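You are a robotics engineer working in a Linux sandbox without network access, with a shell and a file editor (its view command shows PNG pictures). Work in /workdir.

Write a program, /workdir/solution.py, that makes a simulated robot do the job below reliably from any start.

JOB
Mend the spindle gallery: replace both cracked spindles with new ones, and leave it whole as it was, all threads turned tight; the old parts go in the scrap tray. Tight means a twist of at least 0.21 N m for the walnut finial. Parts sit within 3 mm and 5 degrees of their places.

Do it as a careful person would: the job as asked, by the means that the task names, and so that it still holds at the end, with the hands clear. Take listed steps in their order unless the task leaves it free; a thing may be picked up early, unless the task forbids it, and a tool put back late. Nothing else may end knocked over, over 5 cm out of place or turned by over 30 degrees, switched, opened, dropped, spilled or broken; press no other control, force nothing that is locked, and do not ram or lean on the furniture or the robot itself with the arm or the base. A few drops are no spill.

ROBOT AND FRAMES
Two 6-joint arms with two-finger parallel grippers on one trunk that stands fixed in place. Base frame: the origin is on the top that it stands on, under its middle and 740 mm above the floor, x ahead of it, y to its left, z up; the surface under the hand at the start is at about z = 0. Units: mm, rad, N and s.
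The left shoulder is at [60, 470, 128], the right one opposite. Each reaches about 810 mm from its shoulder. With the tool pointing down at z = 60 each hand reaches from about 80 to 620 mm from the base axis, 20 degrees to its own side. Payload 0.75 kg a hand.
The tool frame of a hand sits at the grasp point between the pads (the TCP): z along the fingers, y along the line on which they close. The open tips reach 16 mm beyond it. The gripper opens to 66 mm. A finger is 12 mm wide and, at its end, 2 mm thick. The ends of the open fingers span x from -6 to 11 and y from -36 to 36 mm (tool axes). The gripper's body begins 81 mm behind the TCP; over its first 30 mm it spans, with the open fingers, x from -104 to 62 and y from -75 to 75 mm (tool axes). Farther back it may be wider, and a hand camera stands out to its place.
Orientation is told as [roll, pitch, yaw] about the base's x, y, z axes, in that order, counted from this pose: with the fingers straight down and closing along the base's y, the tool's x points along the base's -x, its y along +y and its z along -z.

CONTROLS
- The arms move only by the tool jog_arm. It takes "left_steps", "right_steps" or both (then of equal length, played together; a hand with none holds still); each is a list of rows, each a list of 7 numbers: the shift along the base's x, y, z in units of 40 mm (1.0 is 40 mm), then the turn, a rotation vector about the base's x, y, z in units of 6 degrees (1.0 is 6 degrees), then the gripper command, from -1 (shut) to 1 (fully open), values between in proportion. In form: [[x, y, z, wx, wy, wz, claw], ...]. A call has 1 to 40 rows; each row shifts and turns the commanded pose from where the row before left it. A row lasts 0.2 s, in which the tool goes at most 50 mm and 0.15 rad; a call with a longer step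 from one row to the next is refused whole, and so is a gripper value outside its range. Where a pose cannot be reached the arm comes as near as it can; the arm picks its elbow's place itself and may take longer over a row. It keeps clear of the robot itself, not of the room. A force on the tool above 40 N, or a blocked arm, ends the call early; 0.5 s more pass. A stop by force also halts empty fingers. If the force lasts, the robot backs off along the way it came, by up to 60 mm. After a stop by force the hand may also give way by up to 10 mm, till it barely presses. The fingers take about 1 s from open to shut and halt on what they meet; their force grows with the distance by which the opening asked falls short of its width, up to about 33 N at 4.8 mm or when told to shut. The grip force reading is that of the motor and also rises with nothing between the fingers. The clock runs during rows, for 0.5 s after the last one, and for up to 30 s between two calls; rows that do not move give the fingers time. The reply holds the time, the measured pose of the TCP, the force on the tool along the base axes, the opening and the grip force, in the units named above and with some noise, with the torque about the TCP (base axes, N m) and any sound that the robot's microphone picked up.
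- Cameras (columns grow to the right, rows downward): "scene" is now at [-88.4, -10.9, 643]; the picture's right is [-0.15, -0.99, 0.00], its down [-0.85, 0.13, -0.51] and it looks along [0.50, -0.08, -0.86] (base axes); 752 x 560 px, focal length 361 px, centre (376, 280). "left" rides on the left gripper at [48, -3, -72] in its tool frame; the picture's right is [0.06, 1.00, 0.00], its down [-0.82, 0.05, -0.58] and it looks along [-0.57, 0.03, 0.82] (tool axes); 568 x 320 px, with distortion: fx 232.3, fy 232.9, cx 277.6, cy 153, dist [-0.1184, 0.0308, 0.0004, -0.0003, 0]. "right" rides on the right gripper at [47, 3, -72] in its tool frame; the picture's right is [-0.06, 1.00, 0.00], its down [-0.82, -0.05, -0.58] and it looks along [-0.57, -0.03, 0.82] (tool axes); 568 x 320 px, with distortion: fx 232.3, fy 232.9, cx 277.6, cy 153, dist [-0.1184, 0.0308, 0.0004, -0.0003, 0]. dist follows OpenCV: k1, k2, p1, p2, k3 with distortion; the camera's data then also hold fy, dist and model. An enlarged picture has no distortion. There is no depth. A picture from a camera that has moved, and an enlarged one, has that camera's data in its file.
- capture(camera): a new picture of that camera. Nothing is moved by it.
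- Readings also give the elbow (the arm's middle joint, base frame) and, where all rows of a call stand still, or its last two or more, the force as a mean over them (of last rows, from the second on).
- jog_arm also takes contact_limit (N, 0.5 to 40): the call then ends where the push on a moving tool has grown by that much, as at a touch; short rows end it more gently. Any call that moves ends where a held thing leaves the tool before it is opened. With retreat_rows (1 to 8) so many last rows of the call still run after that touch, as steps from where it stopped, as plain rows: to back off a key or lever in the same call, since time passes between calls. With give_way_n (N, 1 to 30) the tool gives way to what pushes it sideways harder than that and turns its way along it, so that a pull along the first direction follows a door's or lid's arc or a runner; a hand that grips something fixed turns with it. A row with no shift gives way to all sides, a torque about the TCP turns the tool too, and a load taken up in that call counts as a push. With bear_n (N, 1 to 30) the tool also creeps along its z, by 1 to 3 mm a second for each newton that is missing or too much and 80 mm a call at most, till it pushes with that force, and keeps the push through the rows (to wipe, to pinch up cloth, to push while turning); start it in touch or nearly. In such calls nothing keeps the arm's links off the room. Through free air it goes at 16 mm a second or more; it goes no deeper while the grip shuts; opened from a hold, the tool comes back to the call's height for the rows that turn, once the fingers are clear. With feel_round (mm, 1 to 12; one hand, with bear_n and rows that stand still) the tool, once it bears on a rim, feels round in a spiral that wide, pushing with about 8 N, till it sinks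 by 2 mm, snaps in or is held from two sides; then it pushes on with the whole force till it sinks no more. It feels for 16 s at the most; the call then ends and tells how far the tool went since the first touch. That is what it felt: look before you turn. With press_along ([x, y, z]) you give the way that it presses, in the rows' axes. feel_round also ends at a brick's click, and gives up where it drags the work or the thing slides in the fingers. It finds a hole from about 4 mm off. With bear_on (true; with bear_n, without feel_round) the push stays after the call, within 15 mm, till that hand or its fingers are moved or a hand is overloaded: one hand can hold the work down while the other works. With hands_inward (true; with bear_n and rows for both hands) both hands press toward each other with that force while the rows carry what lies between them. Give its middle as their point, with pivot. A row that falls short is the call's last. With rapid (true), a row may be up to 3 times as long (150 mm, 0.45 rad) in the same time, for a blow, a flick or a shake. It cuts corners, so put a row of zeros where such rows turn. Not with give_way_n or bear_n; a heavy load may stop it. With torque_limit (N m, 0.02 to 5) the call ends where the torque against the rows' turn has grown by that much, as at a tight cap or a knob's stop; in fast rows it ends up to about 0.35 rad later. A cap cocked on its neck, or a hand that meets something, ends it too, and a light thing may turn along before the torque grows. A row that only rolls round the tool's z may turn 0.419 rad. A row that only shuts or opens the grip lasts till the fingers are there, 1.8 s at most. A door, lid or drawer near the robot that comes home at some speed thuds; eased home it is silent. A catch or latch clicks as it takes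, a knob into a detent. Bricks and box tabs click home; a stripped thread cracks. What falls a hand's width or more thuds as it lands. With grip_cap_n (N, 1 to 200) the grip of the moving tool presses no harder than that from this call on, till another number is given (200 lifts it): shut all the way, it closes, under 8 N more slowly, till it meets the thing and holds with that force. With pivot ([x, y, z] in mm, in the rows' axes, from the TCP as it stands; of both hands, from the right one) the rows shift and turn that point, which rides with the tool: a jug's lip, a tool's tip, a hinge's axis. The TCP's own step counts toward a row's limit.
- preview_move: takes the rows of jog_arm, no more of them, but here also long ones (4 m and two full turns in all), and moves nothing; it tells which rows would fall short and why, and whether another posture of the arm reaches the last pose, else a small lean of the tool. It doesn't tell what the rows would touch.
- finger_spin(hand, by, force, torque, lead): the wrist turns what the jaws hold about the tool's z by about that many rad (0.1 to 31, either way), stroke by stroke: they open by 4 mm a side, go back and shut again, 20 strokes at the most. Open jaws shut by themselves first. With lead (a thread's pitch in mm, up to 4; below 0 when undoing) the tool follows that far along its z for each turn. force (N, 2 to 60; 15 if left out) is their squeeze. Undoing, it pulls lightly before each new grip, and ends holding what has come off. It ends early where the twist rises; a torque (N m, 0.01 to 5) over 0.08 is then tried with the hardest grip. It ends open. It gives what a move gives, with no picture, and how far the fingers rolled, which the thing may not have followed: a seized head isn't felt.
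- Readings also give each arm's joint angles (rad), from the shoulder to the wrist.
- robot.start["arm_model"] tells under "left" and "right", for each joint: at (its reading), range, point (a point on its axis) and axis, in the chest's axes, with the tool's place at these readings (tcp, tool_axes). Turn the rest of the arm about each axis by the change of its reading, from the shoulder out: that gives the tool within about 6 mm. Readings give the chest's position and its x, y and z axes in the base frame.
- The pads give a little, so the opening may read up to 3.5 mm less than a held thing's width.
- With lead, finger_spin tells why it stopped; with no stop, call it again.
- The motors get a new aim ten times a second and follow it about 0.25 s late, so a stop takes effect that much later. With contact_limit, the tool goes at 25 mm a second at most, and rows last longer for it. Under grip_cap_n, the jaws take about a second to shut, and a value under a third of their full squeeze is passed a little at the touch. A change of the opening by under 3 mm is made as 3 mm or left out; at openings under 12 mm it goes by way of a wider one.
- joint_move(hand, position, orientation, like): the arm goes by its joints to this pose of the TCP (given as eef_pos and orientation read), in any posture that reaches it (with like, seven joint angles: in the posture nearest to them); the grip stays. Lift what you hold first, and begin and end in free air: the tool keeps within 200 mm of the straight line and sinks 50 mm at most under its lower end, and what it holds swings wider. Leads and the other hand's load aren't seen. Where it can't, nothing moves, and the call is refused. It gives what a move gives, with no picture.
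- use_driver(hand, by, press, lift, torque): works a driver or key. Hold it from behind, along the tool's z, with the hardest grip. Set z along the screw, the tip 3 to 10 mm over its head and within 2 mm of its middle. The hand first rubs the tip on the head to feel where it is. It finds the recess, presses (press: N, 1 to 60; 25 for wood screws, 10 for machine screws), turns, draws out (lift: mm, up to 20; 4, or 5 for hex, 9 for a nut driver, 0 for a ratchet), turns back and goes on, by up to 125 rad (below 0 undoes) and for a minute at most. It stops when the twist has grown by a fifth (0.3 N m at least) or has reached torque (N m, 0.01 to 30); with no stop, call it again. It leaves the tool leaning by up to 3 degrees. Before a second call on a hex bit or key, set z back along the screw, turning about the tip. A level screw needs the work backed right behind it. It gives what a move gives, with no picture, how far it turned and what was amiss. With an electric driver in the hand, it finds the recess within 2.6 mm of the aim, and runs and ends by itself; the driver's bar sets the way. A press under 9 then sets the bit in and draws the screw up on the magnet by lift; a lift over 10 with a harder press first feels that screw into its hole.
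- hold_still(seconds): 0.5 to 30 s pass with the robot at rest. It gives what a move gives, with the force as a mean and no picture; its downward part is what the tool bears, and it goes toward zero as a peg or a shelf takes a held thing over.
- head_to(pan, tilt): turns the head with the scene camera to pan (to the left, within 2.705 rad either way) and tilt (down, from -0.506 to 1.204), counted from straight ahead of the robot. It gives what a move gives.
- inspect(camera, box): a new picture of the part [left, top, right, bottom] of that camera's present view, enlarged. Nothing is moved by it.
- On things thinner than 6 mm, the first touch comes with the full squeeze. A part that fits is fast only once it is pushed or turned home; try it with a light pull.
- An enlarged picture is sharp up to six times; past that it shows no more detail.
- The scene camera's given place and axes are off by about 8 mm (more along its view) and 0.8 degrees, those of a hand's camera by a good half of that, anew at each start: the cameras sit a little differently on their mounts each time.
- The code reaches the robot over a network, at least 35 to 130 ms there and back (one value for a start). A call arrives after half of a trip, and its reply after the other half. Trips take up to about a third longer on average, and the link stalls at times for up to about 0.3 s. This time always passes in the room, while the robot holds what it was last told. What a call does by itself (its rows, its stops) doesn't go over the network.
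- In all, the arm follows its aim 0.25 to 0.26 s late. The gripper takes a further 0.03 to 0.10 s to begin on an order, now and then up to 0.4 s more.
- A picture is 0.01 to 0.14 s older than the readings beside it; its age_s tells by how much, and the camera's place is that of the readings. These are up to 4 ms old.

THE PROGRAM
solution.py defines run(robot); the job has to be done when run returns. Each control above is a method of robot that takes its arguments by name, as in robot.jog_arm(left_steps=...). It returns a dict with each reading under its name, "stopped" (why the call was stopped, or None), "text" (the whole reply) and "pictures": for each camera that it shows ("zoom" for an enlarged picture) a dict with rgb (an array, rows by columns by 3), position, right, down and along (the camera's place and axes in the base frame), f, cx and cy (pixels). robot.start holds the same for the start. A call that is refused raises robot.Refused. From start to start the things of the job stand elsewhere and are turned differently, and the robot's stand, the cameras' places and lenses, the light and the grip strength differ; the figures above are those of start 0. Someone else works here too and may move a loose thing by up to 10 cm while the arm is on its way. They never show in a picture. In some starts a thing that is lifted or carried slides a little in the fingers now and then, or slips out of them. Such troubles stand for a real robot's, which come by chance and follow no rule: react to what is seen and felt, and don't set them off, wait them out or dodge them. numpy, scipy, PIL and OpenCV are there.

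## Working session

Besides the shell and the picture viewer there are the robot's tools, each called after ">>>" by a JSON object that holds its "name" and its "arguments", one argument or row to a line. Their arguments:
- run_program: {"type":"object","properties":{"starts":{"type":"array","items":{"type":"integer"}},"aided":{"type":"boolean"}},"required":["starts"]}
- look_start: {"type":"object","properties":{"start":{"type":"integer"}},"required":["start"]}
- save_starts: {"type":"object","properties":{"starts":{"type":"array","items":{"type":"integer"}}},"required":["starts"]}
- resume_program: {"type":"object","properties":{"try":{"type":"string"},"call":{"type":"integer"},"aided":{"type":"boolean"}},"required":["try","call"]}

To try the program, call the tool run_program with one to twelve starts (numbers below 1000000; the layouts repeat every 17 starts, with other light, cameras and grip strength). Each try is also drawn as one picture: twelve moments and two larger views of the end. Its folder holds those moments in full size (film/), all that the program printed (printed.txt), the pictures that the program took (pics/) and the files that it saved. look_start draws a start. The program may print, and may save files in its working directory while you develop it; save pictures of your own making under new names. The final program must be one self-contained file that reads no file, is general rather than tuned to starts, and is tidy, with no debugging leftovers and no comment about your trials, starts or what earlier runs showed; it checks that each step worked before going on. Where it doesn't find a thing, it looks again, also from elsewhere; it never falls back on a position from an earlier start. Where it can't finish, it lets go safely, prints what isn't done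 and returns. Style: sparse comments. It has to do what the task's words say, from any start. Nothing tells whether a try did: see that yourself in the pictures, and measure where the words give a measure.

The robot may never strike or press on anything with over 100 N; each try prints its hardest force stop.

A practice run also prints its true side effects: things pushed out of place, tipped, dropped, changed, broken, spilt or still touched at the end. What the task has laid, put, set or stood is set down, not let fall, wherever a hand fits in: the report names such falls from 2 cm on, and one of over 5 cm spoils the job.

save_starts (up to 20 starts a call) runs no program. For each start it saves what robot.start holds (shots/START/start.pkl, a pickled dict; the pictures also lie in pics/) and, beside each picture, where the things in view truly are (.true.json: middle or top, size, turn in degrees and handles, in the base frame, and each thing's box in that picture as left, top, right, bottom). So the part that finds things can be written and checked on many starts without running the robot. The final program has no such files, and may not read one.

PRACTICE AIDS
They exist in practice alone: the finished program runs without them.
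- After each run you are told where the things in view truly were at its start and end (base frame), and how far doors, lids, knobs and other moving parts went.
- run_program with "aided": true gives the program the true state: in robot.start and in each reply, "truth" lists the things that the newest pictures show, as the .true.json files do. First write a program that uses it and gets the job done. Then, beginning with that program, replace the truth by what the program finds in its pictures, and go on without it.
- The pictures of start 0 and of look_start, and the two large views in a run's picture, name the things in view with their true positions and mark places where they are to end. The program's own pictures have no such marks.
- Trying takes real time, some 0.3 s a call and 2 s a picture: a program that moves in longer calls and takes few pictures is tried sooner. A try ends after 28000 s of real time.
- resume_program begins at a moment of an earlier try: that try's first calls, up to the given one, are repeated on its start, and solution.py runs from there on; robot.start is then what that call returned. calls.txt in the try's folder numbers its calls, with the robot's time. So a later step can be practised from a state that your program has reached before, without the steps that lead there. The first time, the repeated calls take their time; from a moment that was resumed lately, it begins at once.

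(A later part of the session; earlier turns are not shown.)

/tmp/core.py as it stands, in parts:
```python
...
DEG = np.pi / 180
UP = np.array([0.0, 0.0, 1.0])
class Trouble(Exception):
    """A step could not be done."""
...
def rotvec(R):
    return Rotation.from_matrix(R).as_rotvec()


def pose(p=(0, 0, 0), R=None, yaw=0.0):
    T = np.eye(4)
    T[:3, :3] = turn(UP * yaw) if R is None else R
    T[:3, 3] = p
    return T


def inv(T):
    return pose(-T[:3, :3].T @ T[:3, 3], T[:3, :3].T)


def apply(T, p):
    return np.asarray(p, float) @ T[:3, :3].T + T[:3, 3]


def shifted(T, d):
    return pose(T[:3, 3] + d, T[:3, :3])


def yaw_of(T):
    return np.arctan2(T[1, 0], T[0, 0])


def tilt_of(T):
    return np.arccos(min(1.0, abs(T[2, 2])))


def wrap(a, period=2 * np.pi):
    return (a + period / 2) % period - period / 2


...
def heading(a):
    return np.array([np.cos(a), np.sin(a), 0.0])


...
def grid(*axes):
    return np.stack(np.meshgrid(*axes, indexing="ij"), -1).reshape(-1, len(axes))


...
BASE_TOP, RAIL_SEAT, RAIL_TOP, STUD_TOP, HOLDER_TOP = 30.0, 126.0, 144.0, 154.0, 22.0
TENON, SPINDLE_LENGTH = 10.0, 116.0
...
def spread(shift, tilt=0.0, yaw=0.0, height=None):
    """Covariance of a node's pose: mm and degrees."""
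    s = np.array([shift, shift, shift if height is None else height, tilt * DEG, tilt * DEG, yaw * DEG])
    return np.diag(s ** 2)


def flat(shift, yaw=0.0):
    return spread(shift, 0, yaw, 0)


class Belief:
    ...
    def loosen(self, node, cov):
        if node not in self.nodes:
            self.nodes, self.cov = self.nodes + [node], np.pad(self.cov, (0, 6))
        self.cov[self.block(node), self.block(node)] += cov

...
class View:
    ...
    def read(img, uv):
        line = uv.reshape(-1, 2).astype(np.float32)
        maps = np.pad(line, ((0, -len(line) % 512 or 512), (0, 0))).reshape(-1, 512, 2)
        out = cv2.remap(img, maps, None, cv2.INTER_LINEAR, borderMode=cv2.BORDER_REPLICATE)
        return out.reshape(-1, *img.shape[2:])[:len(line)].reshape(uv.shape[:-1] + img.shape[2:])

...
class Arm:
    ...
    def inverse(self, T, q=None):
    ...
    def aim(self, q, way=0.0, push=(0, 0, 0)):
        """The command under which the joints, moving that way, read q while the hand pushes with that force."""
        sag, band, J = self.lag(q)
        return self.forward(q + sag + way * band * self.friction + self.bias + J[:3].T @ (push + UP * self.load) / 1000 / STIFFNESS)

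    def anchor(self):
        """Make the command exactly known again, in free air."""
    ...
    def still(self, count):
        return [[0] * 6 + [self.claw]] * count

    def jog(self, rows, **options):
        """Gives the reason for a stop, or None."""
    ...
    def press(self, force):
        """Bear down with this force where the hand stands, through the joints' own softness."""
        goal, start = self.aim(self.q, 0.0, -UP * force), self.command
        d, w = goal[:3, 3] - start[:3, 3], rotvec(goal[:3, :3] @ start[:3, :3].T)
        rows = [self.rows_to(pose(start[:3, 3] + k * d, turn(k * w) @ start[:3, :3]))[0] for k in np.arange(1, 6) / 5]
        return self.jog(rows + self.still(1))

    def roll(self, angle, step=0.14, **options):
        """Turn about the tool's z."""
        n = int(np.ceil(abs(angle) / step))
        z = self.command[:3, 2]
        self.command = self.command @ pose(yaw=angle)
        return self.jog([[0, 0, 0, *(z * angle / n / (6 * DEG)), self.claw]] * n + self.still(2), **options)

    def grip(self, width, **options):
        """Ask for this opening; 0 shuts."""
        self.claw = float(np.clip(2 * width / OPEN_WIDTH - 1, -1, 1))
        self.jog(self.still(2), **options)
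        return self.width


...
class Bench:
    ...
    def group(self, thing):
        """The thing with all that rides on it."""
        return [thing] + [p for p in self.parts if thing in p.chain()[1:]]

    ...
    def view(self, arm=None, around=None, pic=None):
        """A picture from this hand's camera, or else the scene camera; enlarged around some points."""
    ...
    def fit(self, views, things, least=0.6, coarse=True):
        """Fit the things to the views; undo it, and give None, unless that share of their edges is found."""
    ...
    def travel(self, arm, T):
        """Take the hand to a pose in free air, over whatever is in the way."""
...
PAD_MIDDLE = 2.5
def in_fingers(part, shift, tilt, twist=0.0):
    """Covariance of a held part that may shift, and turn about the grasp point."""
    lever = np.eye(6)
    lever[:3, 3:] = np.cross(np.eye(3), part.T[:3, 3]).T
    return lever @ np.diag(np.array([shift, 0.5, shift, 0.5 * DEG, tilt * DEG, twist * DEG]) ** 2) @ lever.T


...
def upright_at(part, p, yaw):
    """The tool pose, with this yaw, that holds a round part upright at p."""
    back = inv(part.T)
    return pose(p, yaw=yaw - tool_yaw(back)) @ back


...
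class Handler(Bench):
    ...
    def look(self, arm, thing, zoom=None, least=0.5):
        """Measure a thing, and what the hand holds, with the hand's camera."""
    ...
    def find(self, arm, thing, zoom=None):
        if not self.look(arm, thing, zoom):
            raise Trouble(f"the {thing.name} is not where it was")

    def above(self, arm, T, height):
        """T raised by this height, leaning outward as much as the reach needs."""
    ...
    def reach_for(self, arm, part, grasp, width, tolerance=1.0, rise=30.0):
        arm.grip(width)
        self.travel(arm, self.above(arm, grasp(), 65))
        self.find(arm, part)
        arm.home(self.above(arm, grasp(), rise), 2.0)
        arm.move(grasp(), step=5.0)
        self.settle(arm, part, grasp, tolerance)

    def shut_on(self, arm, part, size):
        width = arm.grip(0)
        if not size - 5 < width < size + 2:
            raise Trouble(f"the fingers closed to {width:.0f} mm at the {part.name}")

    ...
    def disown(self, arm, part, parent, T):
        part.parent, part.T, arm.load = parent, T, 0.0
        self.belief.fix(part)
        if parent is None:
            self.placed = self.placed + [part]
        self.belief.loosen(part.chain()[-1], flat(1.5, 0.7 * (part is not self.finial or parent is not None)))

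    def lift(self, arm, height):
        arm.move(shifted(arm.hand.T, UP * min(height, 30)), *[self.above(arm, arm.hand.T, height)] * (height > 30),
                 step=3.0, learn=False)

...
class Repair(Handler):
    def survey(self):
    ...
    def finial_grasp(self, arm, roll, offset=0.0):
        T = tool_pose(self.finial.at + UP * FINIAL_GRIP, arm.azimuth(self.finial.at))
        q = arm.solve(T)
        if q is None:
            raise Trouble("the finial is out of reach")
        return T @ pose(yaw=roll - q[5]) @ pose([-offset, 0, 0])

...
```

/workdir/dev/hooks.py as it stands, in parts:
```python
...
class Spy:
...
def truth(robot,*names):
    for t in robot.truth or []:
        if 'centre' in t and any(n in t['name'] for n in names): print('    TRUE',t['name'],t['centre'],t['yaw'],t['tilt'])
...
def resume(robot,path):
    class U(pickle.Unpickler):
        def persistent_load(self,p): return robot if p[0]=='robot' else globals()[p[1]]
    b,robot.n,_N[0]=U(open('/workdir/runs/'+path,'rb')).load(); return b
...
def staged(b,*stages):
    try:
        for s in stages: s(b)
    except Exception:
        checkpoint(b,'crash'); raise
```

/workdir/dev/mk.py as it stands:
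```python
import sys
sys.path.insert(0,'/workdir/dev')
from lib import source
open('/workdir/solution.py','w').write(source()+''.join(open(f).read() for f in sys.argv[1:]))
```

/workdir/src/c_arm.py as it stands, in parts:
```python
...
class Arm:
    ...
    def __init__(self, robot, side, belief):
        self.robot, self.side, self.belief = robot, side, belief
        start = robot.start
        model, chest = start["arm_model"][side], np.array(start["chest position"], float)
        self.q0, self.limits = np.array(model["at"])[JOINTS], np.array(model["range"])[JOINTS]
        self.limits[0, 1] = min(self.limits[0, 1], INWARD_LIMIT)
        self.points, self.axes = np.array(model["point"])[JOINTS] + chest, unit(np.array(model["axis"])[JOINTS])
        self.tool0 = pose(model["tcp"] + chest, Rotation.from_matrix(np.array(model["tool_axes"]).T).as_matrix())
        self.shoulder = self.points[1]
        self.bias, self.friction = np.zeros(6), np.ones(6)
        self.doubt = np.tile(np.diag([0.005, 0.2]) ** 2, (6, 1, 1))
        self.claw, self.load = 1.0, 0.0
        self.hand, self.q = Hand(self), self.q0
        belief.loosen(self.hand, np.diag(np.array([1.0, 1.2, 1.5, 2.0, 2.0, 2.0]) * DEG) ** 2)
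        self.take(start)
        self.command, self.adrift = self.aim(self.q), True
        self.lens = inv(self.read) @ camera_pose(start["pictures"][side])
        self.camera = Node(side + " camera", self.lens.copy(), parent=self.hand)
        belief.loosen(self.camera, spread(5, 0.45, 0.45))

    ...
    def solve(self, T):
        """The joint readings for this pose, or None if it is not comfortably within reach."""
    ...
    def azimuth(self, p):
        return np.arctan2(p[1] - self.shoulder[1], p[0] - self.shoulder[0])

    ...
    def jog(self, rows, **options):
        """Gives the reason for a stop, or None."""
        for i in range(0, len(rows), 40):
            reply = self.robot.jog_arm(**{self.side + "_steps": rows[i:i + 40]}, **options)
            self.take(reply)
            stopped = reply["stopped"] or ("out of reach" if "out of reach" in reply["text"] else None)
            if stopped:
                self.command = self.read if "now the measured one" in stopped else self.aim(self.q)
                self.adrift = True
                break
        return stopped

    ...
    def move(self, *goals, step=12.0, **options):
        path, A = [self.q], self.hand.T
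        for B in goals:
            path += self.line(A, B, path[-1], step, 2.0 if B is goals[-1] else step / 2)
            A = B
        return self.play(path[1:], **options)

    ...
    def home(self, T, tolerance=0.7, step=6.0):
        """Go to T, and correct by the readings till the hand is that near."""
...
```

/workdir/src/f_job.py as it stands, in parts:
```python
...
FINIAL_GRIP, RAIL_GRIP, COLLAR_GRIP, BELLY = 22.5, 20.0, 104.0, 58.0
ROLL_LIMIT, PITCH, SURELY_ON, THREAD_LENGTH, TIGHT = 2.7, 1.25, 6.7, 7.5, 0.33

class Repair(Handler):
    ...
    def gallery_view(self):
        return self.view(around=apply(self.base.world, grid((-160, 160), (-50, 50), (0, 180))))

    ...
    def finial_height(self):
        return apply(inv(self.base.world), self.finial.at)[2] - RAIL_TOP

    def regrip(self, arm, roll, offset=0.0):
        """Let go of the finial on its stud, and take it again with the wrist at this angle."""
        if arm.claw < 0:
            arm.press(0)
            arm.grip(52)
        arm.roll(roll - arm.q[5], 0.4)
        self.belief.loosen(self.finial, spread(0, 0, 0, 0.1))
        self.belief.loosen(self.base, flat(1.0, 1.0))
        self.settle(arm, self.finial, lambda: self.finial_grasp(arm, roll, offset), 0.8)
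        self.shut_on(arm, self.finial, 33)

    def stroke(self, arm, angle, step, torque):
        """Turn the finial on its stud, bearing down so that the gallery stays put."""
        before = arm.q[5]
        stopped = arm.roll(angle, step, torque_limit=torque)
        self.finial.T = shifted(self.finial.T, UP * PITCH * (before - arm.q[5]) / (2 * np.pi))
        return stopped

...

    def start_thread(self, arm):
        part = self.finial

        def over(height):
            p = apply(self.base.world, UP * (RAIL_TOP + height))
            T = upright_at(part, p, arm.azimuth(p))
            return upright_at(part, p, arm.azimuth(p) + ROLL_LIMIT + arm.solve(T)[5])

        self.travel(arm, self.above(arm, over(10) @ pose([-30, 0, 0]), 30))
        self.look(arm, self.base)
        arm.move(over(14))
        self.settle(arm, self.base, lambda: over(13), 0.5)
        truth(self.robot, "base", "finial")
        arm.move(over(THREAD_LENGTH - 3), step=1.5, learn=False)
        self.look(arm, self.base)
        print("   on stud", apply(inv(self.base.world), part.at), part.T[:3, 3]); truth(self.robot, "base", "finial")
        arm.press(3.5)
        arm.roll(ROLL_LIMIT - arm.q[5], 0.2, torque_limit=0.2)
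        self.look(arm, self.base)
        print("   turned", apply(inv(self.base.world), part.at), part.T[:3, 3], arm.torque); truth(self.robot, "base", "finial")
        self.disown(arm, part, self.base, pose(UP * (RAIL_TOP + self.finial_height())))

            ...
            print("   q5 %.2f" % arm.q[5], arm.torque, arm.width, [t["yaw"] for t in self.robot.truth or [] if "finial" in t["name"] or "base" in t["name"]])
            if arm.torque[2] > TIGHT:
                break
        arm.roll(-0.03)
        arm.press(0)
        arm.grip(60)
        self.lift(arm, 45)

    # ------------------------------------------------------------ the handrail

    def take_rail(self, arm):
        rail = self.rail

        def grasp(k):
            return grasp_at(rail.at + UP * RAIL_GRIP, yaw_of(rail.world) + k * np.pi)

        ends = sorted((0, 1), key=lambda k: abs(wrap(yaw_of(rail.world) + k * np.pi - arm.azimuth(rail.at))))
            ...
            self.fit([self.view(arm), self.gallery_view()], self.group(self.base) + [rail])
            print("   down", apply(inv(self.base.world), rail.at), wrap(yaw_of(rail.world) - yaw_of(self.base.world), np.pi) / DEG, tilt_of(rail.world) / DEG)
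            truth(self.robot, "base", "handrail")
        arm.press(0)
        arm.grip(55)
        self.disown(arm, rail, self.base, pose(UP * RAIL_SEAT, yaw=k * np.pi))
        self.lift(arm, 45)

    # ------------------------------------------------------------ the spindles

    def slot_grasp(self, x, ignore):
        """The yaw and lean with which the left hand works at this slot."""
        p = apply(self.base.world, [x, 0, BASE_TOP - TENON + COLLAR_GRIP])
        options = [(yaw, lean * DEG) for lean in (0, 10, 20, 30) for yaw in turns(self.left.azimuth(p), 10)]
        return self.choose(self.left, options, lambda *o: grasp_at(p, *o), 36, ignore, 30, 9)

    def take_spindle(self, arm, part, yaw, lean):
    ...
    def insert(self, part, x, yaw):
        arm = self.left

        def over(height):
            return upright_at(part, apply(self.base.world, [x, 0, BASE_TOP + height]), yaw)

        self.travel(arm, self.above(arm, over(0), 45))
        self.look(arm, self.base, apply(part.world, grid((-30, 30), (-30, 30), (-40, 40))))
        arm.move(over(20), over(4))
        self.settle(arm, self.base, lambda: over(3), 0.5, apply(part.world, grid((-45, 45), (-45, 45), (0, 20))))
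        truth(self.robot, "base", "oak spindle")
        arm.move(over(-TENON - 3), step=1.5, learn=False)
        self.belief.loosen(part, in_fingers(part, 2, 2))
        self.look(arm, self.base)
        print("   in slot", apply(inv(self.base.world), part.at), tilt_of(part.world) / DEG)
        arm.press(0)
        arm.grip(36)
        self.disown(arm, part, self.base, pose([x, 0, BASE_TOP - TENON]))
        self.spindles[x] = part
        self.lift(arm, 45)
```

```bash
cd /workdir && sed -n '1,/on stud/p' runs/034_start0/printed.txt | cut -c1-200 | grep -v "oak spindle \[\(17\|22\|30\|33\)"
```

```text
  fit 32 ['scenez'] gallery 325/0.86 spindle 859/0.96 z 0.4
   warmth [0.98 0.65 1.06 0.62 1.01 0.98]
[42.0, -84.0]
grasp [-57.89  30.  ]
  fit 33 ['left '] gallery 44/0.90 spindle 161/0.83 z 1.2
  fit 34 ['left '] gallery 106/0.73 spindle 84/0.79 z 0.8
   miss [-0.87  0.51 -0.82] [-0.37 -0.2   0.67]
   meet ((250, -40, 240), -1.5707963267948966, 0.7853981633974483)
  fit 35 ['right'] spindle 64/0.96 z 1.3
  fit 36 ['right'] spindle 76/0.97 z 1.0
  fit 37 ['right'] spindle 92/0.96 z 0.5
   miss [-0.36  0.13  1.33] [-0.36  0.13  1.33]
  fit 38 ['right'] spindle 82/0.96 z 0.8
  fit 39 ['right'] scrap t 101/1.00 spindle 177/0.93 z 2.8
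   down [-20.84   1.03  16.83]
    TRUE cracked spindle [200.0, 26.0, 78.0] -50.0 0
    TRUE cracked spindle [325.0, -318.0, 13.0] -103.0 90
grasp [-72.63   0.  ]
  fit 40 ['left '] gallery 120/0.93 spindle 210/0.77 z 0.3
  fit 41 ['left '] gallery 65/0.83 spindle 256/0.79 z 0.4
   miss [-0.1  -0.14  0.94] [-0.1  -0.14  0.94]
   meet ((250, -40, 240), -1.5707963267948966, 0.7853981633974483)
  fit 42 ['right'] spindle 68/1.00 z 0.9
  fit 43 ['right'] spindle 95/0.97 z 0.5
  fit 44 ['right'] spindle 132/0.96 z 0.5
   miss [ 0.23 -1.23  0.02] [ 0.23 -1.23  0.02]
  fit 45 ['right'] spindle 155/0.95 z 2.0
  fit 46 ['right'] scrap t 102/1.00 spindle 228/0.89 z 1.1
   down [19.36  1.26 13.84]
    TRUE cracked spindle [317.0, -357.0, 13.0] 79.0 90
    TRUE cracked spindle [326.0, -318.0, 13.0] -101.0 90
CHECKPOINT 2 call 173
  fit 47 ['left '] holder 72/0.99 spindle 59/0.95 z 1.0
  fit 48 ['left '] holder 100/1.00 spindle 209/0.94 z 0.9
   miss [-0.65  0.01 -0.22] [-0.65  0.01 -0.22]
  fit 49 ['left ', 'left z'] gallery 233/0.87 spindle 239/0.58 z 3.6
  fit 50 ['left ', 'left z'] gallery 261/0.69 spindle 65/0.57 z 1.7
   miss [-0.45  1.57  3.04] [-0.68 -0.1   0.22]
  fit 51 ['left ', 'left z'] gallery 239/0.65 spindle 76/0.68 z 1.2
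   miss [-0.58 -0.6   0.13] [0.18 0.29 0.15]
    TRUE oak rail base [254.0, -39.0, 77.0] -50.0 0
    TRUE oak spindle [204.0, 232.0, 70.0] -90.0 0
    TRUE oak spindle [281.0, -70.0, 91.0] -87.0 1
  fit 52 ['left '] gallery 84/0.63 spindle 31/0.94 z 1.2
   in slot [42.98 -1.18 20.41] 0.2054112045483122
  fit 53 ['left '] holder 145/0.98 spindle 76/0.77 z 0.7
  fit 54 ['left '] holder 117/1.00 spindle 107/0.81 z 0.4
   miss [-0.25  0.28 -0.42] [-0.25  0.28 -0.42]
  fit 55 ['left ', 'left z'] gallery 192/0.96 spindle 370/0.68 z 2.8
  fit 56 ['left ', 'left z'] gallery 114/0.76 spindle 354/0.61 z 0.6
   miss [-0.8   0.49  1.1 ] [-0.4  -0.31  1.29]
    TRUE oak rail base [254.0, -39.0, 77.0] -50.0 0
    TRUE oak spindle [199.0, 27.0, 93.0] -107.0 0
    TRUE oak spindle [281.0, -71.0, 78.0] -87.0 0
  fit 57 ['left '] gallery 36/0.90 spindle 181/0.80 z 1.6
   in slot [-83.4   -0.49  19.51] 0.507242994598012
CHECKPOINT 3 call 229
  fit 58 ['right'] handrai 138/1.00 z 0.6
  fit 59 ['right'] handrai 240/1.00 z 0.4
   miss [-0.2  -0.02  0.16] [-0.2  -0.02  0.16]
  fit 60 ['right'] gallery 106/0.90 handrai 207/1.00 spindle 92/0.88 z 3.1
  fit 61 ['right', 'scenez'] gallery 244/0.85 handrai 318/1.00 spindle 549/0.95 z 1.2
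   over [ -0.35  -0.49 158.  ] 0.05930371346153103 0.13637029824652822
  fit 62 ['right', 'scenez'] gallery 248/0.86 handrai 317/0.99 spindle 555/0.95 z 0.5
   over [ -0.18   0.96 157.11] 0.24645124977290003 0.048252878328107485
    TRUE oak rail base [254.0, -39.0, 77.0] -50.0 0
    TRUE oak handrail [254.0, -38.0, 167.0] 130.0 0
  fit 63 ['right', 'scenez'] gallery 238/0.86 handrai 318/1.00 spindle 520/0.95 z 0.3
   down [ -1.07   1.86 154.1 ] -0.035137829371290924 1.749803412615438
    TRUE oak rail base [254.0, -39.0, 77.0] -50.0 0
    TRUE oak handrail [255.0, -37.0, 163.0] 130.0 2
  fit 64 ['right', 'scenez'] gallery 216/0.86 handrai 324/1.00 spindle 501/0.95 z 2.7
   down [ -1.4    2.3  154.05] 0.07094880555035976 3.4283496062349155
    TRUE oak rail base [254.0, -38.0, 77.0] -50.0 0
    TRUE oak handrail [255.0, -36.0, 163.0] 130.0 3
 #271 jog_arm {} [249.7 -30.3 177. ] F[2.1 6.4 2.5] M[-0.23  0.08  0.01] w54.9 g0 t688 | None | ['heard: thud']
CHECKPOINT 4 call 272
  fit 65 ['right'] finial 57/1.00 z 0.5
  fit 66 ['right'] finial 98/1.00 z 0.5
   miss [1.   0.64 0.2 ] [-0.1  -0.26  0.24]
  fit 67 ['right'] finial 54/0.98 gallery 29/0.85 handrai 21/0.14 spindle 0/0.00 z 0.6
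  fit 68 ['right'] finial 54/0.98 gallery 11/0.32 handrai 48/0.42 spindle 0/0.00 z 1.5
  fit 69 ['right'] finial 54/0.98 gallery 14/0.11 handrai 31/0.10 spindle 19/0.11 z 1.4
  fit 70 ['right'] finial 54/0.98 gallery 137/0.93 handrai 41/0.15 spindle 197/0.81 z 1.7
   miss [8.09 5.86 1.23] [0.29 0.39 0.3 ]
  fit 71 ['right'] finial 55/0.98 gallery 122/0.92 handrai 61/0.20 spindle 156/0.86 z 0.5
   miss [0.09 0.28 0.33] [0.09 0.28 0.33]
    TRUE oak rail base [254.0, -38.0, 77.0] -50.0 0
    TRUE walnut finial [254.0, -38.0, 175.0] -63.0 1
  fit 72 ['right'] finial 51/0.91 gallery 125/0.91 handrai 53/0.18 spindle 166/0.86 z 1.1
   on stud [ -0.19  -0.15 150.37] [-0.53 -0.11 22.92]
```

View /workdir/runs/034_start0/film.png

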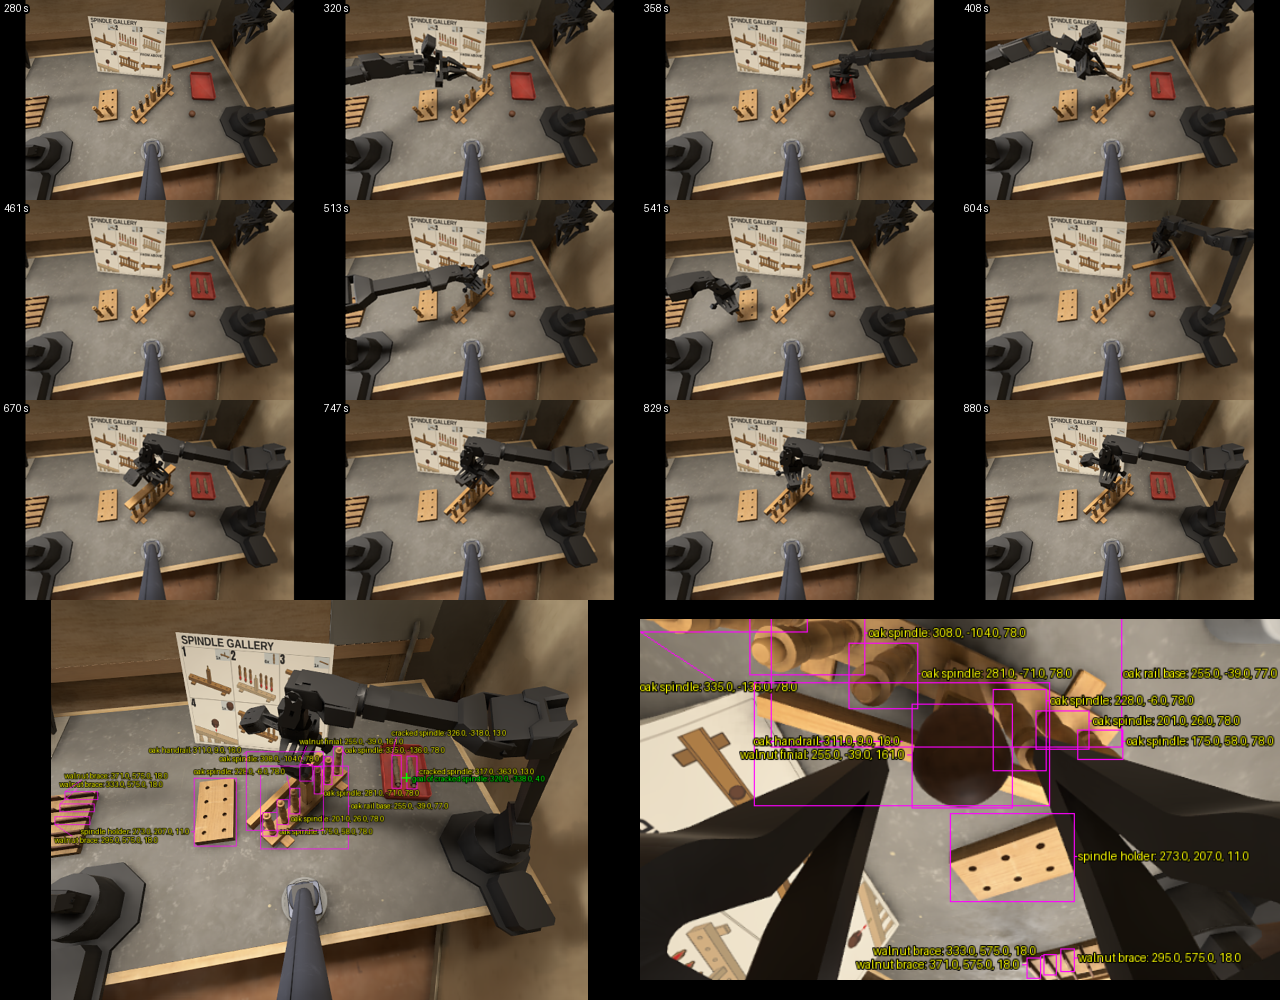

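```bash
cd /workdir && sed -n '/on stud/,$p' runs/034_start0/printed.txt | cut -c1-170 | head -64
```

```text
   on stud [ -0.19  -0.15 150.37] [-0.53 -0.11 22.92]
    TRUE oak rail base [254.0, -38.0, 77.0] -50.0 0
    TRUE walnut finial [254.0, -38.0, 168.0] -63.0 0
 #295 jog_arm {'torque_limit': 0.2} [249.6 -32.6 172.6] F[-3.7 -8.3 -3.3] M[ 0.29 -0.21  0.04] w31.5 g33 t755 | None | []
  fit 73 ['right'] finial 32/0.58 gallery 46/0.79 handrai 15/0.18 spindle 9/0.82 z 0.2
  fit 74 ['right'] finial 32/0.58 gallery 46/0.79 handrai 16/0.19 spindle 9/0.82 z 0.1
   turned [  0.55   0.09 148.29] [-0.53 -0.11 22.92] [ 0.29 -0.21  0.04]
    TRUE oak rail base [254.0, -38.0, 77.0] -50.0 0
    TRUE walnut finial [254.0, -38.0, 167.0] -11.0 0
  fit 75 ['right'] finial 95/0.97 gallery 127/0.89 handrai 47/0.17 spindle 178/0.86 z 1.1
   miss [ 0.09  0.39 -1.37] [-0.55  0.08 -1.02]
 #304 jog_arm {'torque_limit': 0.15} [249.4 -33.4 171. ] F[-2.  -6.5  1.1] M[ 0.19 -0.02  0.05] w31.8 g33 t774 | None | []
stroke height 4.32 [251.07 -39.8    0.  ] -50.388057058419484 [ 0.19 -0.02  0.05] 2.6996601938340667
    TRUE oak rail base [253.0, -38.0, 77.0] -50.0 0
    TRUE walnut finial [253.0, -38.0, 166.0] 40.0 0
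  fit 76 ['right'] finial 98/0.99 gallery 132/0.90 handrai 53/0.20 spindle 181/0.85 z 0.9
   miss [ 0.98 -0.94 -1.55] [-0.22 -0.74 -0.34]
 #312 jog_arm {'torque_limit': 0.15} [249.  -33.  170.8] F[-2.7 -6.3  0.9] M[ 0.16 -0.01  0.02] w32.1 g33 t792 | None | []
stroke height 4.33 [250.98 -39.75   0.  ] -50.16646561489318 [ 0.16 -0.01  0.02] 2.6943111654392404
    TRUE oak rail base [253.0, -38.0, 77.0] -50.0 0
    TRUE walnut finial [253.0, -38.0, 165.0] 91.0 0
  fit 77 ['right'] finial 78/0.80 gallery 129/0.88 handrai 40/0.15 spindle 176/0.83 z 0.9
   miss [ 0.68  0.34 -1.29] [ 0.68  0.34 -1.29]
 #319 jog_arm {'torque_limit': 0.15} [248.9 -32.4 169.5] F[-2.2 -8.  -0.8] M[ 0.24 -0.07  0.05] w31.5 g33 t807 | None | []
stroke height 4.30 [250.95 -39.91   0.  ] -50.26585742738383 [ 0.24 -0.07  0.05] 2.6967428906120556
    TRUE oak rail base [253.0, -38.0, 77.0] -50.0 0
    TRUE walnut finial [253.0, -38.0, 164.0] 142.0 0
  fit 78 ['right'] finial 68/0.70 gallery 130/0.90 handrai 44/0.17 spindle 180/0.84 z 0.8
   miss [ 0.33  1.12 -1.91] [-0.28  0.41  0.61]
 #327 jog_arm {'torque_limit': 0.15} [248.9 -33.  170.9] F[-3.2 -7.8  0.4] M[ 0.26 -0.15  0.02] w31.5 g33 t826 | None | []
stroke height 4.25 [251.18 -40.14   0.  ] -50.572132794818025 [ 0.26 -0.15  0.02] 2.6975662492095567
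    TRUE oak rail base [253.0, -38.0, 77.0] -51.0 0
    TRUE walnut finial [253.0, -38.0, 163.0] -167.0 0
  fit 79 ['right'] finial 48/0.49 gallery 131/0.90 handrai 55/0.21 spindle 173/0.81 z 0.4
   miss [ 0.69  0.44 -2.27] [-0.61 -0.05  0.74]
  fit 80 ['right'] finial 42/0.43 gallery 120/0.91 handrai 41/0.15 spindle 169/0.84 z 0.3
   miss [-0.64 -0.15  0.69] [-0.64 -0.15  0.69]
 #337 jog_arm {'torque_limit': 0.15} [249.1 -33.3 171.1] F[-2.1 -5.2  2.1] M[ 0.09 -0.06  0.09] w31.8 g33 t846 | None | []
stroke height 4.19 [251.01 -39.97   0.  ] -50.63972812810086 [ 0.09 -0.06  0.09] 2.6953668160958504
    TRUE oak rail base [253.0, -38.0, 77.0] -51.0 0
    TRUE walnut finial [253.0, -38.0, 162.0] -116.0 0
  fit 81 ['right'] finial 36/0.37 gallery 123/0.89 handrai 46/0.17 spindle 175/0.83 z 0.4
   miss [ 0.68 -0.29 -0.1 ] [ 0.68 -0.29 -0.1 ]
 #344 jog_arm {'torque_limit': 0.15} [249.3 -32.4 170.3] F[1.1 4.2 2.9] M[-0.28  0.15 -0.14] w31.5 g33 t862 | stopped in row 23 (right hand): the torque grew by the amoun
stroke height 4.19 [251.13 -39.67   0.  ] -50.615022261058 [-0.28  0.15 -0.14] 2.5155793449634176
    TRUE oak rail base [254.0, -38.0, 77.0] -52.0 0
    TRUE walnut finial [254.0, -38.0, 161.0] -59.0 0
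CHECKPOINT 5 call 344
  fit 82 ['right'] finial 31/0.36 gallery 74/0.78 handrai 37/0.26 spindle 121/0.90 z 1.4
   miss [-1.72 -3.68 12.95] [ 0.6  -0.3   5.03]
  fit 83 ['right'] finial 32/0.35 gallery 68/0.71 handrai 25/0.17 spindle 83/0.74 z 0.8
  fit 84 ['right'] finial 32/0.35 gallery 67/0.70 handrai 28/0.19 spindle 70/0.65 z 0.6
CHECKPOINT crash call 355
Traceback (most recent call last):
  File "solution.py", line 1651, in run
    staged(b,stage2,stage3,stage4,stage5)
    ~~~~~~^^^^^^^^^^^^^^^^^^^^^^^^^^^^^^^
  File "solution.py", line 1615, in staged
    for s in stages: s(b)
                     ~^^^
```

```bash
cd /workdir && head -3 runs/034_start0/calls.txt; tail -14 runs/034_start0/calls.txt; cat > dev/x8.py <<'E'

def run(robot):
    robot=Spy(robot); b=resume(robot,'034_start0/ck_5.pkl'); a=b.right
    print('read',a.read[:3,3],'aim',a.aim(a.q)[:3,3],'aimpush',a.aim(a.q,0,-UP*3.5)[:3,3])
    a.jog(a.still(3)); print(a.read[:3,3],a.force,a.torque)
    a.grip(52); print(a.read[:3,3],a.force,a.torque)
    a.jog([[0,0,.1,0,0,0,a.claw]]*10); print(a.read[:3,3],a.force,a.torque)
    a.adrift=True; a.anchor(); print(a.read[:3,3],a.command[:3,3])
    for k in range(2):
        print(a.roll(-1.0,0.3,torque_limit=0.02),a.read[:3,3]); a.jog(a.still(3)); print(a.read[:3,3])
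E
python3 dev/mk.py dev/hooks.py dev/stages.py dev/x8.py
```

```text
1 9.6 s jog_arm
2 10.4 s joint_move
3 19.9 s jog_arm
342 854.3 s jog_arm
343 856.1 s jog_arm
344 861.7 s jog_arm
345 863.5 s jog_arm
346 864.7 s jog_arm
347 867.0 s jog_arm
348 867.1 s capture
349 869.7 s jog_arm
350 871.9 s jog_arm
351 873.9 s jog_arm
352 875.9 s jog_arm
353 877.9 s jog_arm
354 879.8 s jog_arm
355 879.9 s capture
```

>>> {"name": "resume_program", "arguments": {
  "try": "034_start0",
  "call": 344
}}

```text
start 0: the program ran to its end; ended at 882 s after 8 calls; force stops 0; side effects: none; picture: runs/035_start0/film.png
truly, at the start (base frame, mm): oak rail base middle [258.0, -34.0, 77.0], turned -51.0 degrees; oak spindle middle [178.0, 64.0, 78.0], turned -51.0 degrees; oak spindle middle [205.0, 232.0, 70.0], turned -90.0 degrees; oak spindle middle [231.0, -1.0, 78.0], turned -51.0 degrees; oak spindle middle [205.0, 182.0, 70.0], turned -90.0 degrees; oak spindle middle [311.0, -99.0, 78.0], turned -51.0 degrees; oak spindle middle [337.0, -131.0, 78.0], turned -51.0 degrees; oak handrail middle [258.0, -34.0, 135.0], turned -51.0 degrees; walnut finial middle [258.0, -34.0, 161.0], turned -51.0 degrees; cracked spindle middle [205.0, 31.0, 78.0], turned -51.0 degrees; cracked spindle middle [284.0, -66.0, 78.0], turned -51.0 degrees; scrap tray top [319.0, -339.0, 4.0], turned -102.0 degrees; spindle holder middle [274.0, 207.0, 11.0], turned -90.0 degrees; leaflet middle [571.0, 58.0, 133.0], turned -106.0 degrees; scrap tray middle [319.0, -339.0, 15.0], turned -102.0 degrees
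truly, at the end (base frame, mm): oak rail base middle [272.0, 11.0, 77.0], turned -41.0 degrees; oak spindle middle [178.0, 93.0, 78.0], turned -35.0 degrees; oak spindle middle [240.0, 115.0, 9.0], turned 43.0 degrees; oak spindle middle [241.0, 39.0, 78.0], turned -41.0 degrees; oak spindle middle [295.0, -10.0, 86.0], turned -87.0 degrees; oak spindle middle [335.0, -45.0, 78.0], turned -41.0 degrees; oak spindle middle [367.0, -72.0, 78.0], turned -42.0 degrees; oak handrail middle [272.0, 11.0, 150.0], turned 139.0 degrees; walnut finial middle [269.0, 25.0, 174.0], turned 91.0 degrees; cracked spindle middle [316.0, -363.0, 13.0], turned -102.0 degrees; cracked spindle middle [325.0, -316.0, 13.0], turned 79.0 degrees; scrap tray top [320.0, -339.0, 4.0], turned -102.0 degrees; spindle holder middle [273.0, 207.0, 11.0], turned -90.0 degrees; walnut brace middle [333.0, 575.0, 18.0], turned -90.0 degrees; walnut brace middle [295.0, 575.0, 18.0], turned -90.0 degrees; walnut brace middle [371.0, 575.0, 18.0], turned -90.0 degrees
read [249.3 -32.4 170.3] aim [250.29 -32.58 182.89] aimpush [250.25 -32.72 173.15]
[249.9 -33.  166.8] [-1.94 -3.85 -0.53] [0.   0.   0.04]
[249.7 -33.7 167.3] [-2.35 -6.07 -1.17] [-0.15  0.14  0.03]
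[249.4 -32.2 207.4] [ -6.1 -12.4  -6.1] [ 0.31 -0.08 -0.01]
[249.3 -32.5 207.7] [249.87 -33.4  220.04]
 #349 jog_arm {'torque_limit': 0.02} [250.1 -32.8 207.4] F[3.3 4.6 1.1] M[-0.06  0.03 -0.04] w52.5 g0 t878 | None | []
None [250.1 -32.8 207.4]
[250.1 -32.9 207.4]
 #351 jog_arm {'torque_limit': 0.02} [250.2 -33.  207.3] F[2.2 4.3 1.1] M[-0.06 -0.02 -0.04] w52.5 g0 t881 | None | []
None [250.2 -33.  207.3]
[250.2 -33.  207.3]
```

```bash
cd /workdir && cat > dev/x8.py <<'E'

def run(robot):
    robot=Spy(robot); b=Repair(robot); b.survey(); a=b.right
    for force in (3.5,0,6):
        b.reach_for(a, b.finial, lambda: b.finial_grasp(a, 0, 2.5), 55)
        b.shut_on(a,b.finial,33); a.press(force); c=a.command.copy()
        print('read',a.read[:3,3],'neutral',a.aim(a.q)[:3,3],'cmd',c[:3,3])
        a.roll(0.5,0.05,torque_limit=0.08); r=a.read.copy()
        a.jog(a.still(3)); print('still',a.read[:3,3],a.force,a.torque)
        a.grip(52); print('open',a.read[:3,3],a.force,a.torque)
        a.jog([[0,0,.1,0,0,0,a.claw]]*10+a.still(3)); up=a.read.copy()
        a.jog([[0,0,.1,0,0,0,a.claw]]*5+[[0,0,-.1,0,0,0,a.claw]]*5+a.still(3)); dn=a.read.copy()
        print('up',up[:3,3],'down',dn[:3,3])
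        q=a.inverse(pose((up[:3,3]+dn[:3,3])/2,up[:3,:3]),a.q); C=shifted(a.aim(q),-UP*40)
        print('   => command after stop',C[:3,3],'minus read',C[:3,3]-r[:3,3],rotvec(C[:3,:3]@r[:3,:3].T)/DEG, 'before', rotvec(c[:3,:3]@r[:3,:3].T)/DEG)
        a.adrift=True; a.anchor()
E
python3 dev/mk.py dev/hooks.py dev/stages.py dev/x8.py
```

```text
(no output)
```

>>> {"name": "run_program", "arguments": {
  "starts": [0]
}}

```text
start 0: the program ran to its end; ended at 112 s after 53 calls; force stops 0; side effects: none; picture: runs/036_start0/film.png
truly, at the start (base frame, mm): oak rail base middle [258.0, -34.0, 77.0], turned -51.0 degrees; oak spindle middle [178.0, 64.0, 78.0], turned -51.0 degrees; oak spindle middle [205.0, 232.0, 70.0], turned -90.0 degrees; oak spindle middle [231.0, -1.0, 78.0], turned -51.0 degrees; oak spindle middle [205.0, 182.0, 70.0], turned -90.0 degrees; oak spindle middle [311.0, -99.0, 78.0], turned -51.0 degrees; oak spindle middle [337.0, -131.0, 78.0], turned -51.0 degrees; oak handrail middle [258.0, -34.0, 135.0], turned -51.0 degrees; walnut finial middle [258.0, -34.0, 161.0], turned -51.0 degrees; cracked spindle middle [205.0, 31.0, 78.0], turned -51.0 degrees; cracked spindle middle [284.0, -66.0, 78.0], turned -51.0 degrees; scrap tray top [319.0, -339.0, 4.0], turned -102.0 degrees; spindle holder middle [274.0, 207.0, 11.0], turned -90.0 degrees; leaflet middle [571.0, 58.0, 133.0], turned -106.0 degrees; scrap tray middle [319.0, -339.0, 15.0], turned -102.0 degrees
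truly, at the end (base frame, mm): oak rail base middle [257.0, -34.0, 77.0], turned -51.0 degrees; oak spindle middle [178.0, 64.0, 78.0], turned -51.0 degrees; oak spindle middle [205.0, 232.0, 70.0], turned -90.0 degrees; oak spindle middle [231.0, -1.0, 78.0], turned -51.0 degrees; oak spindle middle [205.0, 182.0, 70.0], turned -90.0 degrees; oak spindle middle [310.0, -99.0, 78.0], turned -51.0 degrees; oak spindle middle [337.0, -131.0, 78.0], turned -51.0 degrees; oak handrail middle [257.0, -34.0, 135.0], turned -51.0 degrees; walnut finial middle [257.0, -34.0, 161.0], turned -54.0 degrees; cracked spindle middle [204.0, 32.0, 78.0], turned -51.0 degrees; cracked spindle middle [284.0, -66.0, 78.0], turned -51.0 degrees; scrap tray top [319.0, -339.0, 4.0], turned -102.0 degrees; spindle holder middle [274.0, 207.0, 11.0], turned -90.0 degrees; walnut brace middle [333.0, 575.0, 18.0], turned -90.0 degrees; walnut brace middle [295.0, 575.0, 18.0], turned -90.0 degrees; walnut brace middle [371.0, 575.0, 18.0], turned -90.0 degrees
mit': 0.08} [255.1 -25.2 168.5] F[1.1 2.8 2.3] M[-0.27  0.16 -0.24] w31.8 g33 t46 | stopped in row 3 (right hand): the torque grew by the amount asked; the commanded pose is now the measured one | ['stopped in row 3 (right hand): the torque grew by the amount asked; the commanded pose is now the measured one']
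still [255.1 -25.2 168.5] [1.09 2.46 2.17] [-0.15  0.13 -0.13]
open [255.1 -25.2 168.5] [1.2  2.47 1.4 ] [-0.14  0.1  -0.02]
up [254.8 -25.4 210.7] down [255.2 -24.2 207.9]
   => command after stop [253.87 -25.69 183.22] minus read [-1.23 -0.49 14.72] [ 1.99 -0.91  1.11] before [ 0.43 -0.09  1.28]
  fit 15 ['right'] finial 54/0.95 gallery 62/0.89 handrai 152/0.92 spindle 49/0.88 z 0.7
  fit 16 ['right'] finial 95/0.97 gallery 64/0.62 handrai 130/0.92 spindle 93/0.82 z 0.7
   miss [-0.35  0.53  1.93] [-0.66  0.63  0.61]
read [254.5 -24.8 167.9] neutral [254.14 -24.8  181.48] cmd [254.14 -24.7  181.49]
 #31 jog_arm {'torque_limit': 0.08} [254.5 -24.8 167.8] F[1.8 3.  2.2] M[-0.22  0.14 -0.2 ] w31.8 g33 t72 | stopped in row 2 (right hand): the torque grew by the amount asked; the commanded pose is now the measured one | ['stopped in row 2 (right hand): the torque grew by the amount asked; the commanded pose is now the measured one']
still [254.5 -24.8 167.8] [1.   2.52 2.2 ] [-0.17  0.14 -0.14]
open [254.5 -24.8 167.8] [1.14 2.18 1.49] [-0.14  0.11 -0.02]
up [254.  -25.  209.9] down [254.9 -23.4 212.7]
   => command after stop [253.57 -25.37 184.85] minus read [-0.93 -0.57 17.05] [ 2.15 -0.9   1.18] before [ 1.55 -0.69  1.23]
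  fit 17 ['right'] finial 55/0.96 gallery 69/0.99 handrai 149/0.91 spindle 46/0.88 z 0.7
  fit 18 ['right'] finial 95/0.97 gallery 65/0.62 handrai 128/0.92 spindle 98/0.74 z 0.5
   miss [-0.51 -0.89 -0.96] [ 0.27 -0.22  0.41]
read [254.3 -25.3 167.3] neutral [253.95 -25.84 181.39] cmd [253.92 -26.15 164.36]
 #48 jog_arm {'torque_limit': 0.08} [254.4 -25.3 167.4] F[1.2 4.3 2.7] M[-0.26  0.06 -0.26] w31.8 g33 t102 | stopped in row 2 (right hand): the torque grew by the amount asked; the commanded pose is now the measured one | ['stopped in row 2 (right hand): the torque grew by the amount asked; the commanded pose is now the measured one']
still [254.4 -25.3 167.4] [1.14 3.2  2.68] [-0.25  0.09 -0.19]
open [254.3 -25.3 167.4] [1.37 2.65 1.64] [-0.2   0.1  -0.02]
up [254.1 -25.3 208.4] down [254.5 -24.7 209. ]
   => command after stop [253.45 -26.67 182.75] minus read [-0.95 -1.37 15.35] [ 2.08 -0.76  1.31] before [-0.37  0.33  1.29]
```

```bash
cd /workdir && python3 - <<'E'
s=open('/workdir/src/c_arm.py').read()
s=s.replace("""                self.command = self.read if "now the measured one" in stopped else self.aim(self.q)
                self.adrift = True
""","""                self.command, self.adrift = self.aim(self.q), True
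""")
open('/workdir/src/c_arm.py','w').write(s)

s=open('/workdir/src/f_job.py').read()
a=s.index('    def start_thread'); b=s.index('    # ------------------------------------------------------------ the handrail')
s=s[:a]+'''    def lower_in(self, arm, part, seat, over, top, watch, depth=5.0):
        """Lower a held part past the height at which it meets its seat. over(h) holds it h above the seat."""
        lead = np.zeros(3)

        def offset():
            return part.at - apply(self.base.world, seat)

        for attempt in range(8):
            for _ in range(3):
                arm.home(shifted(over(top + 2.5), lead), 0.45)
                watch()
                if np.hypot(*(offset() - lead)[:2]) < 0.6 and abs(offset()[2] - top - 2.5) < 1.5:
                    break
            before = offset()
            arm.move(shifted(over(top - depth), lead), step=1.2, learn=False)
            self.belief.loosen(part, in_fingers(part, 0.5, 0.7, 0.2))
            watch()
            miss = offset() * [1, 1, 0]
            print("   lower", part.name, top, attempt, before, offset(), "tilt %.1f" % (tilt_of(part.world) / DEG))
            if offset()[2] < top - 1.8:
                return
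            lead = lead - 0.6 * miss if np.linalg.norm(miss - lead) > 1 else 1.3 * heading(2.4 * attempt)
            arm.move(shifted(arm.hand.T, UP * 4), step=2.0, learn=False)
        raise Trouble(f"the {part.name} does not go in")

    def start_thread(self, arm):
        part = self.finial

        def over(height):
            p = apply(self.base.world, UP * (RAIL_TOP + height))
            T = upright_at(part, p, arm.azimuth(p))
            return upright_at(part, p, arm.azimuth(p) + ROLL_LIMIT + arm.solve(T)[5])

        self.travel(arm, self.above(arm, over(10) @ pose([-30, 0, 0]), 30))
        self.find(arm, self.base)
        arm.move(over(16))
        self.lower_in(arm, part, UP * RAIL_TOP, over, STUD_TOP - RAIL_TOP, lambda: self.find(arm, self.base))
        arm.press(3.5)
        before = arm.q[5]
        arm.roll(ROLL_LIMIT - arm.q[5], 0.2, torque_limit=0.2)
        self.find(arm, self.base)
        print("   turned", apply(inv(self.base.world), part.at), part.T[:3, 3], arm.torque); truth(self.robot, "base", "finial")
        self.disown(arm, part, self.base, pose(UP * (RAIL_TOP + THREAD_LENGTH - PITCH * (arm.q[5] - before) / (2 * np.pi))))
        self.belief.loosen(part, spread(0, 0, 0, 0.4))

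    def run_down(self, arm):
        for _ in range(12):
            self.regrip(arm, -ROLL_LIMIT)
            height = self.finial_height()
            arm.press(3.5)
            stopped = self.stroke(arm, ROLL_LIMIT - arm.q[5], 0.25 if height > 2 else 0.1, 0.13)
            print("stroke height %.2f" % height, self.base.at, yaw_of(self.base.T) / DEG, arm.torque, arm.q[5])
            if stopped:
                return

    def tighten(self, arm):
        self.regrip(arm, 0.0, PAD_MIDDLE)
        arm.press(5)
        for _ in range(40):
            arm.roll(0.04, 0.04)
            print("   q5 %.2f" % arm.q[5], arm.torque, arm.width, [t["yaw"] for t in self.robot.truth or [] if "finial" in t["name"] or "base" in t["name"]])
            if arm.torque[2] > TIGHT:
                break
        arm.grip(60)
        arm.press(0)
        self.lift(arm, 45)

'''+s[b:]
a=s.index('        self.look(arm, self.base)\n        arm.move(self.above(arm, over(30, k), 12)'); b=s.index('    # ------------------------------------------------------------ the spindles')
s=s[:a]+'''        self.find(arm, self.base)
        arm.move(self.above(arm, over(30, k), 12), over(33, k))

        def watch():
            self.belief.loosen(self.base, flat(0.5, 0.2))
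            if not self.fit([self.view(arm), self.gallery_view()], self.group(self.base) + [rail]):
                raise Trouble("the gallery is not where it was")

        for top in (STUD_TOP - RAIL_SEAT, TENON):
            self.lower_in(arm, rail, UP * RAIL_SEAT, lambda h: over(h, k), top, watch, 6)
        arm.move(over(-2, k), step=1.5, learn=False)
        arm.press(4)
        watch()
        print("   down", apply(inv(self.base.world), rail.at), wrap(yaw_of(rail.world) - yaw_of(self.base.world), np.pi) / DEG, tilt_of(rail.world) / DEG)
        truth(self.robot, "base", "handrail")
        arm.press(0)
        arm.grip(55)
        self.disown(arm, rail, self.base, pose(UP * RAIL_SEAT, yaw=k * np.pi))
        self.lift(arm, 45)

'''+s[b:]
a=s.index('        self.look(arm, self.base, apply(part.world, grid((-30, 30)'); b=s.index('        arm.press(0)\n        arm.grip(36)\n        self.disown(arm, part, self.base')
s=s[:a]+'''        self.find(arm, self.base, apply(part.world, grid((-30, 30), (-30, 30), (-40, 40))))
        arm.move(over(20), over(5))
        self.lower_in(arm, part, [x, 0, BASE_TOP - TENON], lambda h: over(h - TENON), TENON,
                      lambda: self.find(arm, self.base, apply(part.world, grid((-45, 45), (-45, 45), (0, 20)))), 6)
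        arm.move(over(-TENON - 2), step=1.5, learn=False)
        self.belief.loosen(part, in_fingers(part, 1, 1))
        self.look(arm, self.base)
        print("   in slot", apply(inv(self.base.world), part.at), tilt_of(part.world) / DEG)
'''+s[b:]
s=s.replace("7.5, 0.33","7.5, 0.37")
open('/workdir/src/f_job.py','w').write(s)
E
cat > dev/all.py <<'E'

def run(robot):
    robot=Spy(robot); b=Repair(robot)
    staged(b,stage1,stage1b,stage2,stage3,stage4,stage5)
E
python3 dev/mk.py dev/hooks.py dev/stages.py dev/all.py
```

```text
(no output)
```

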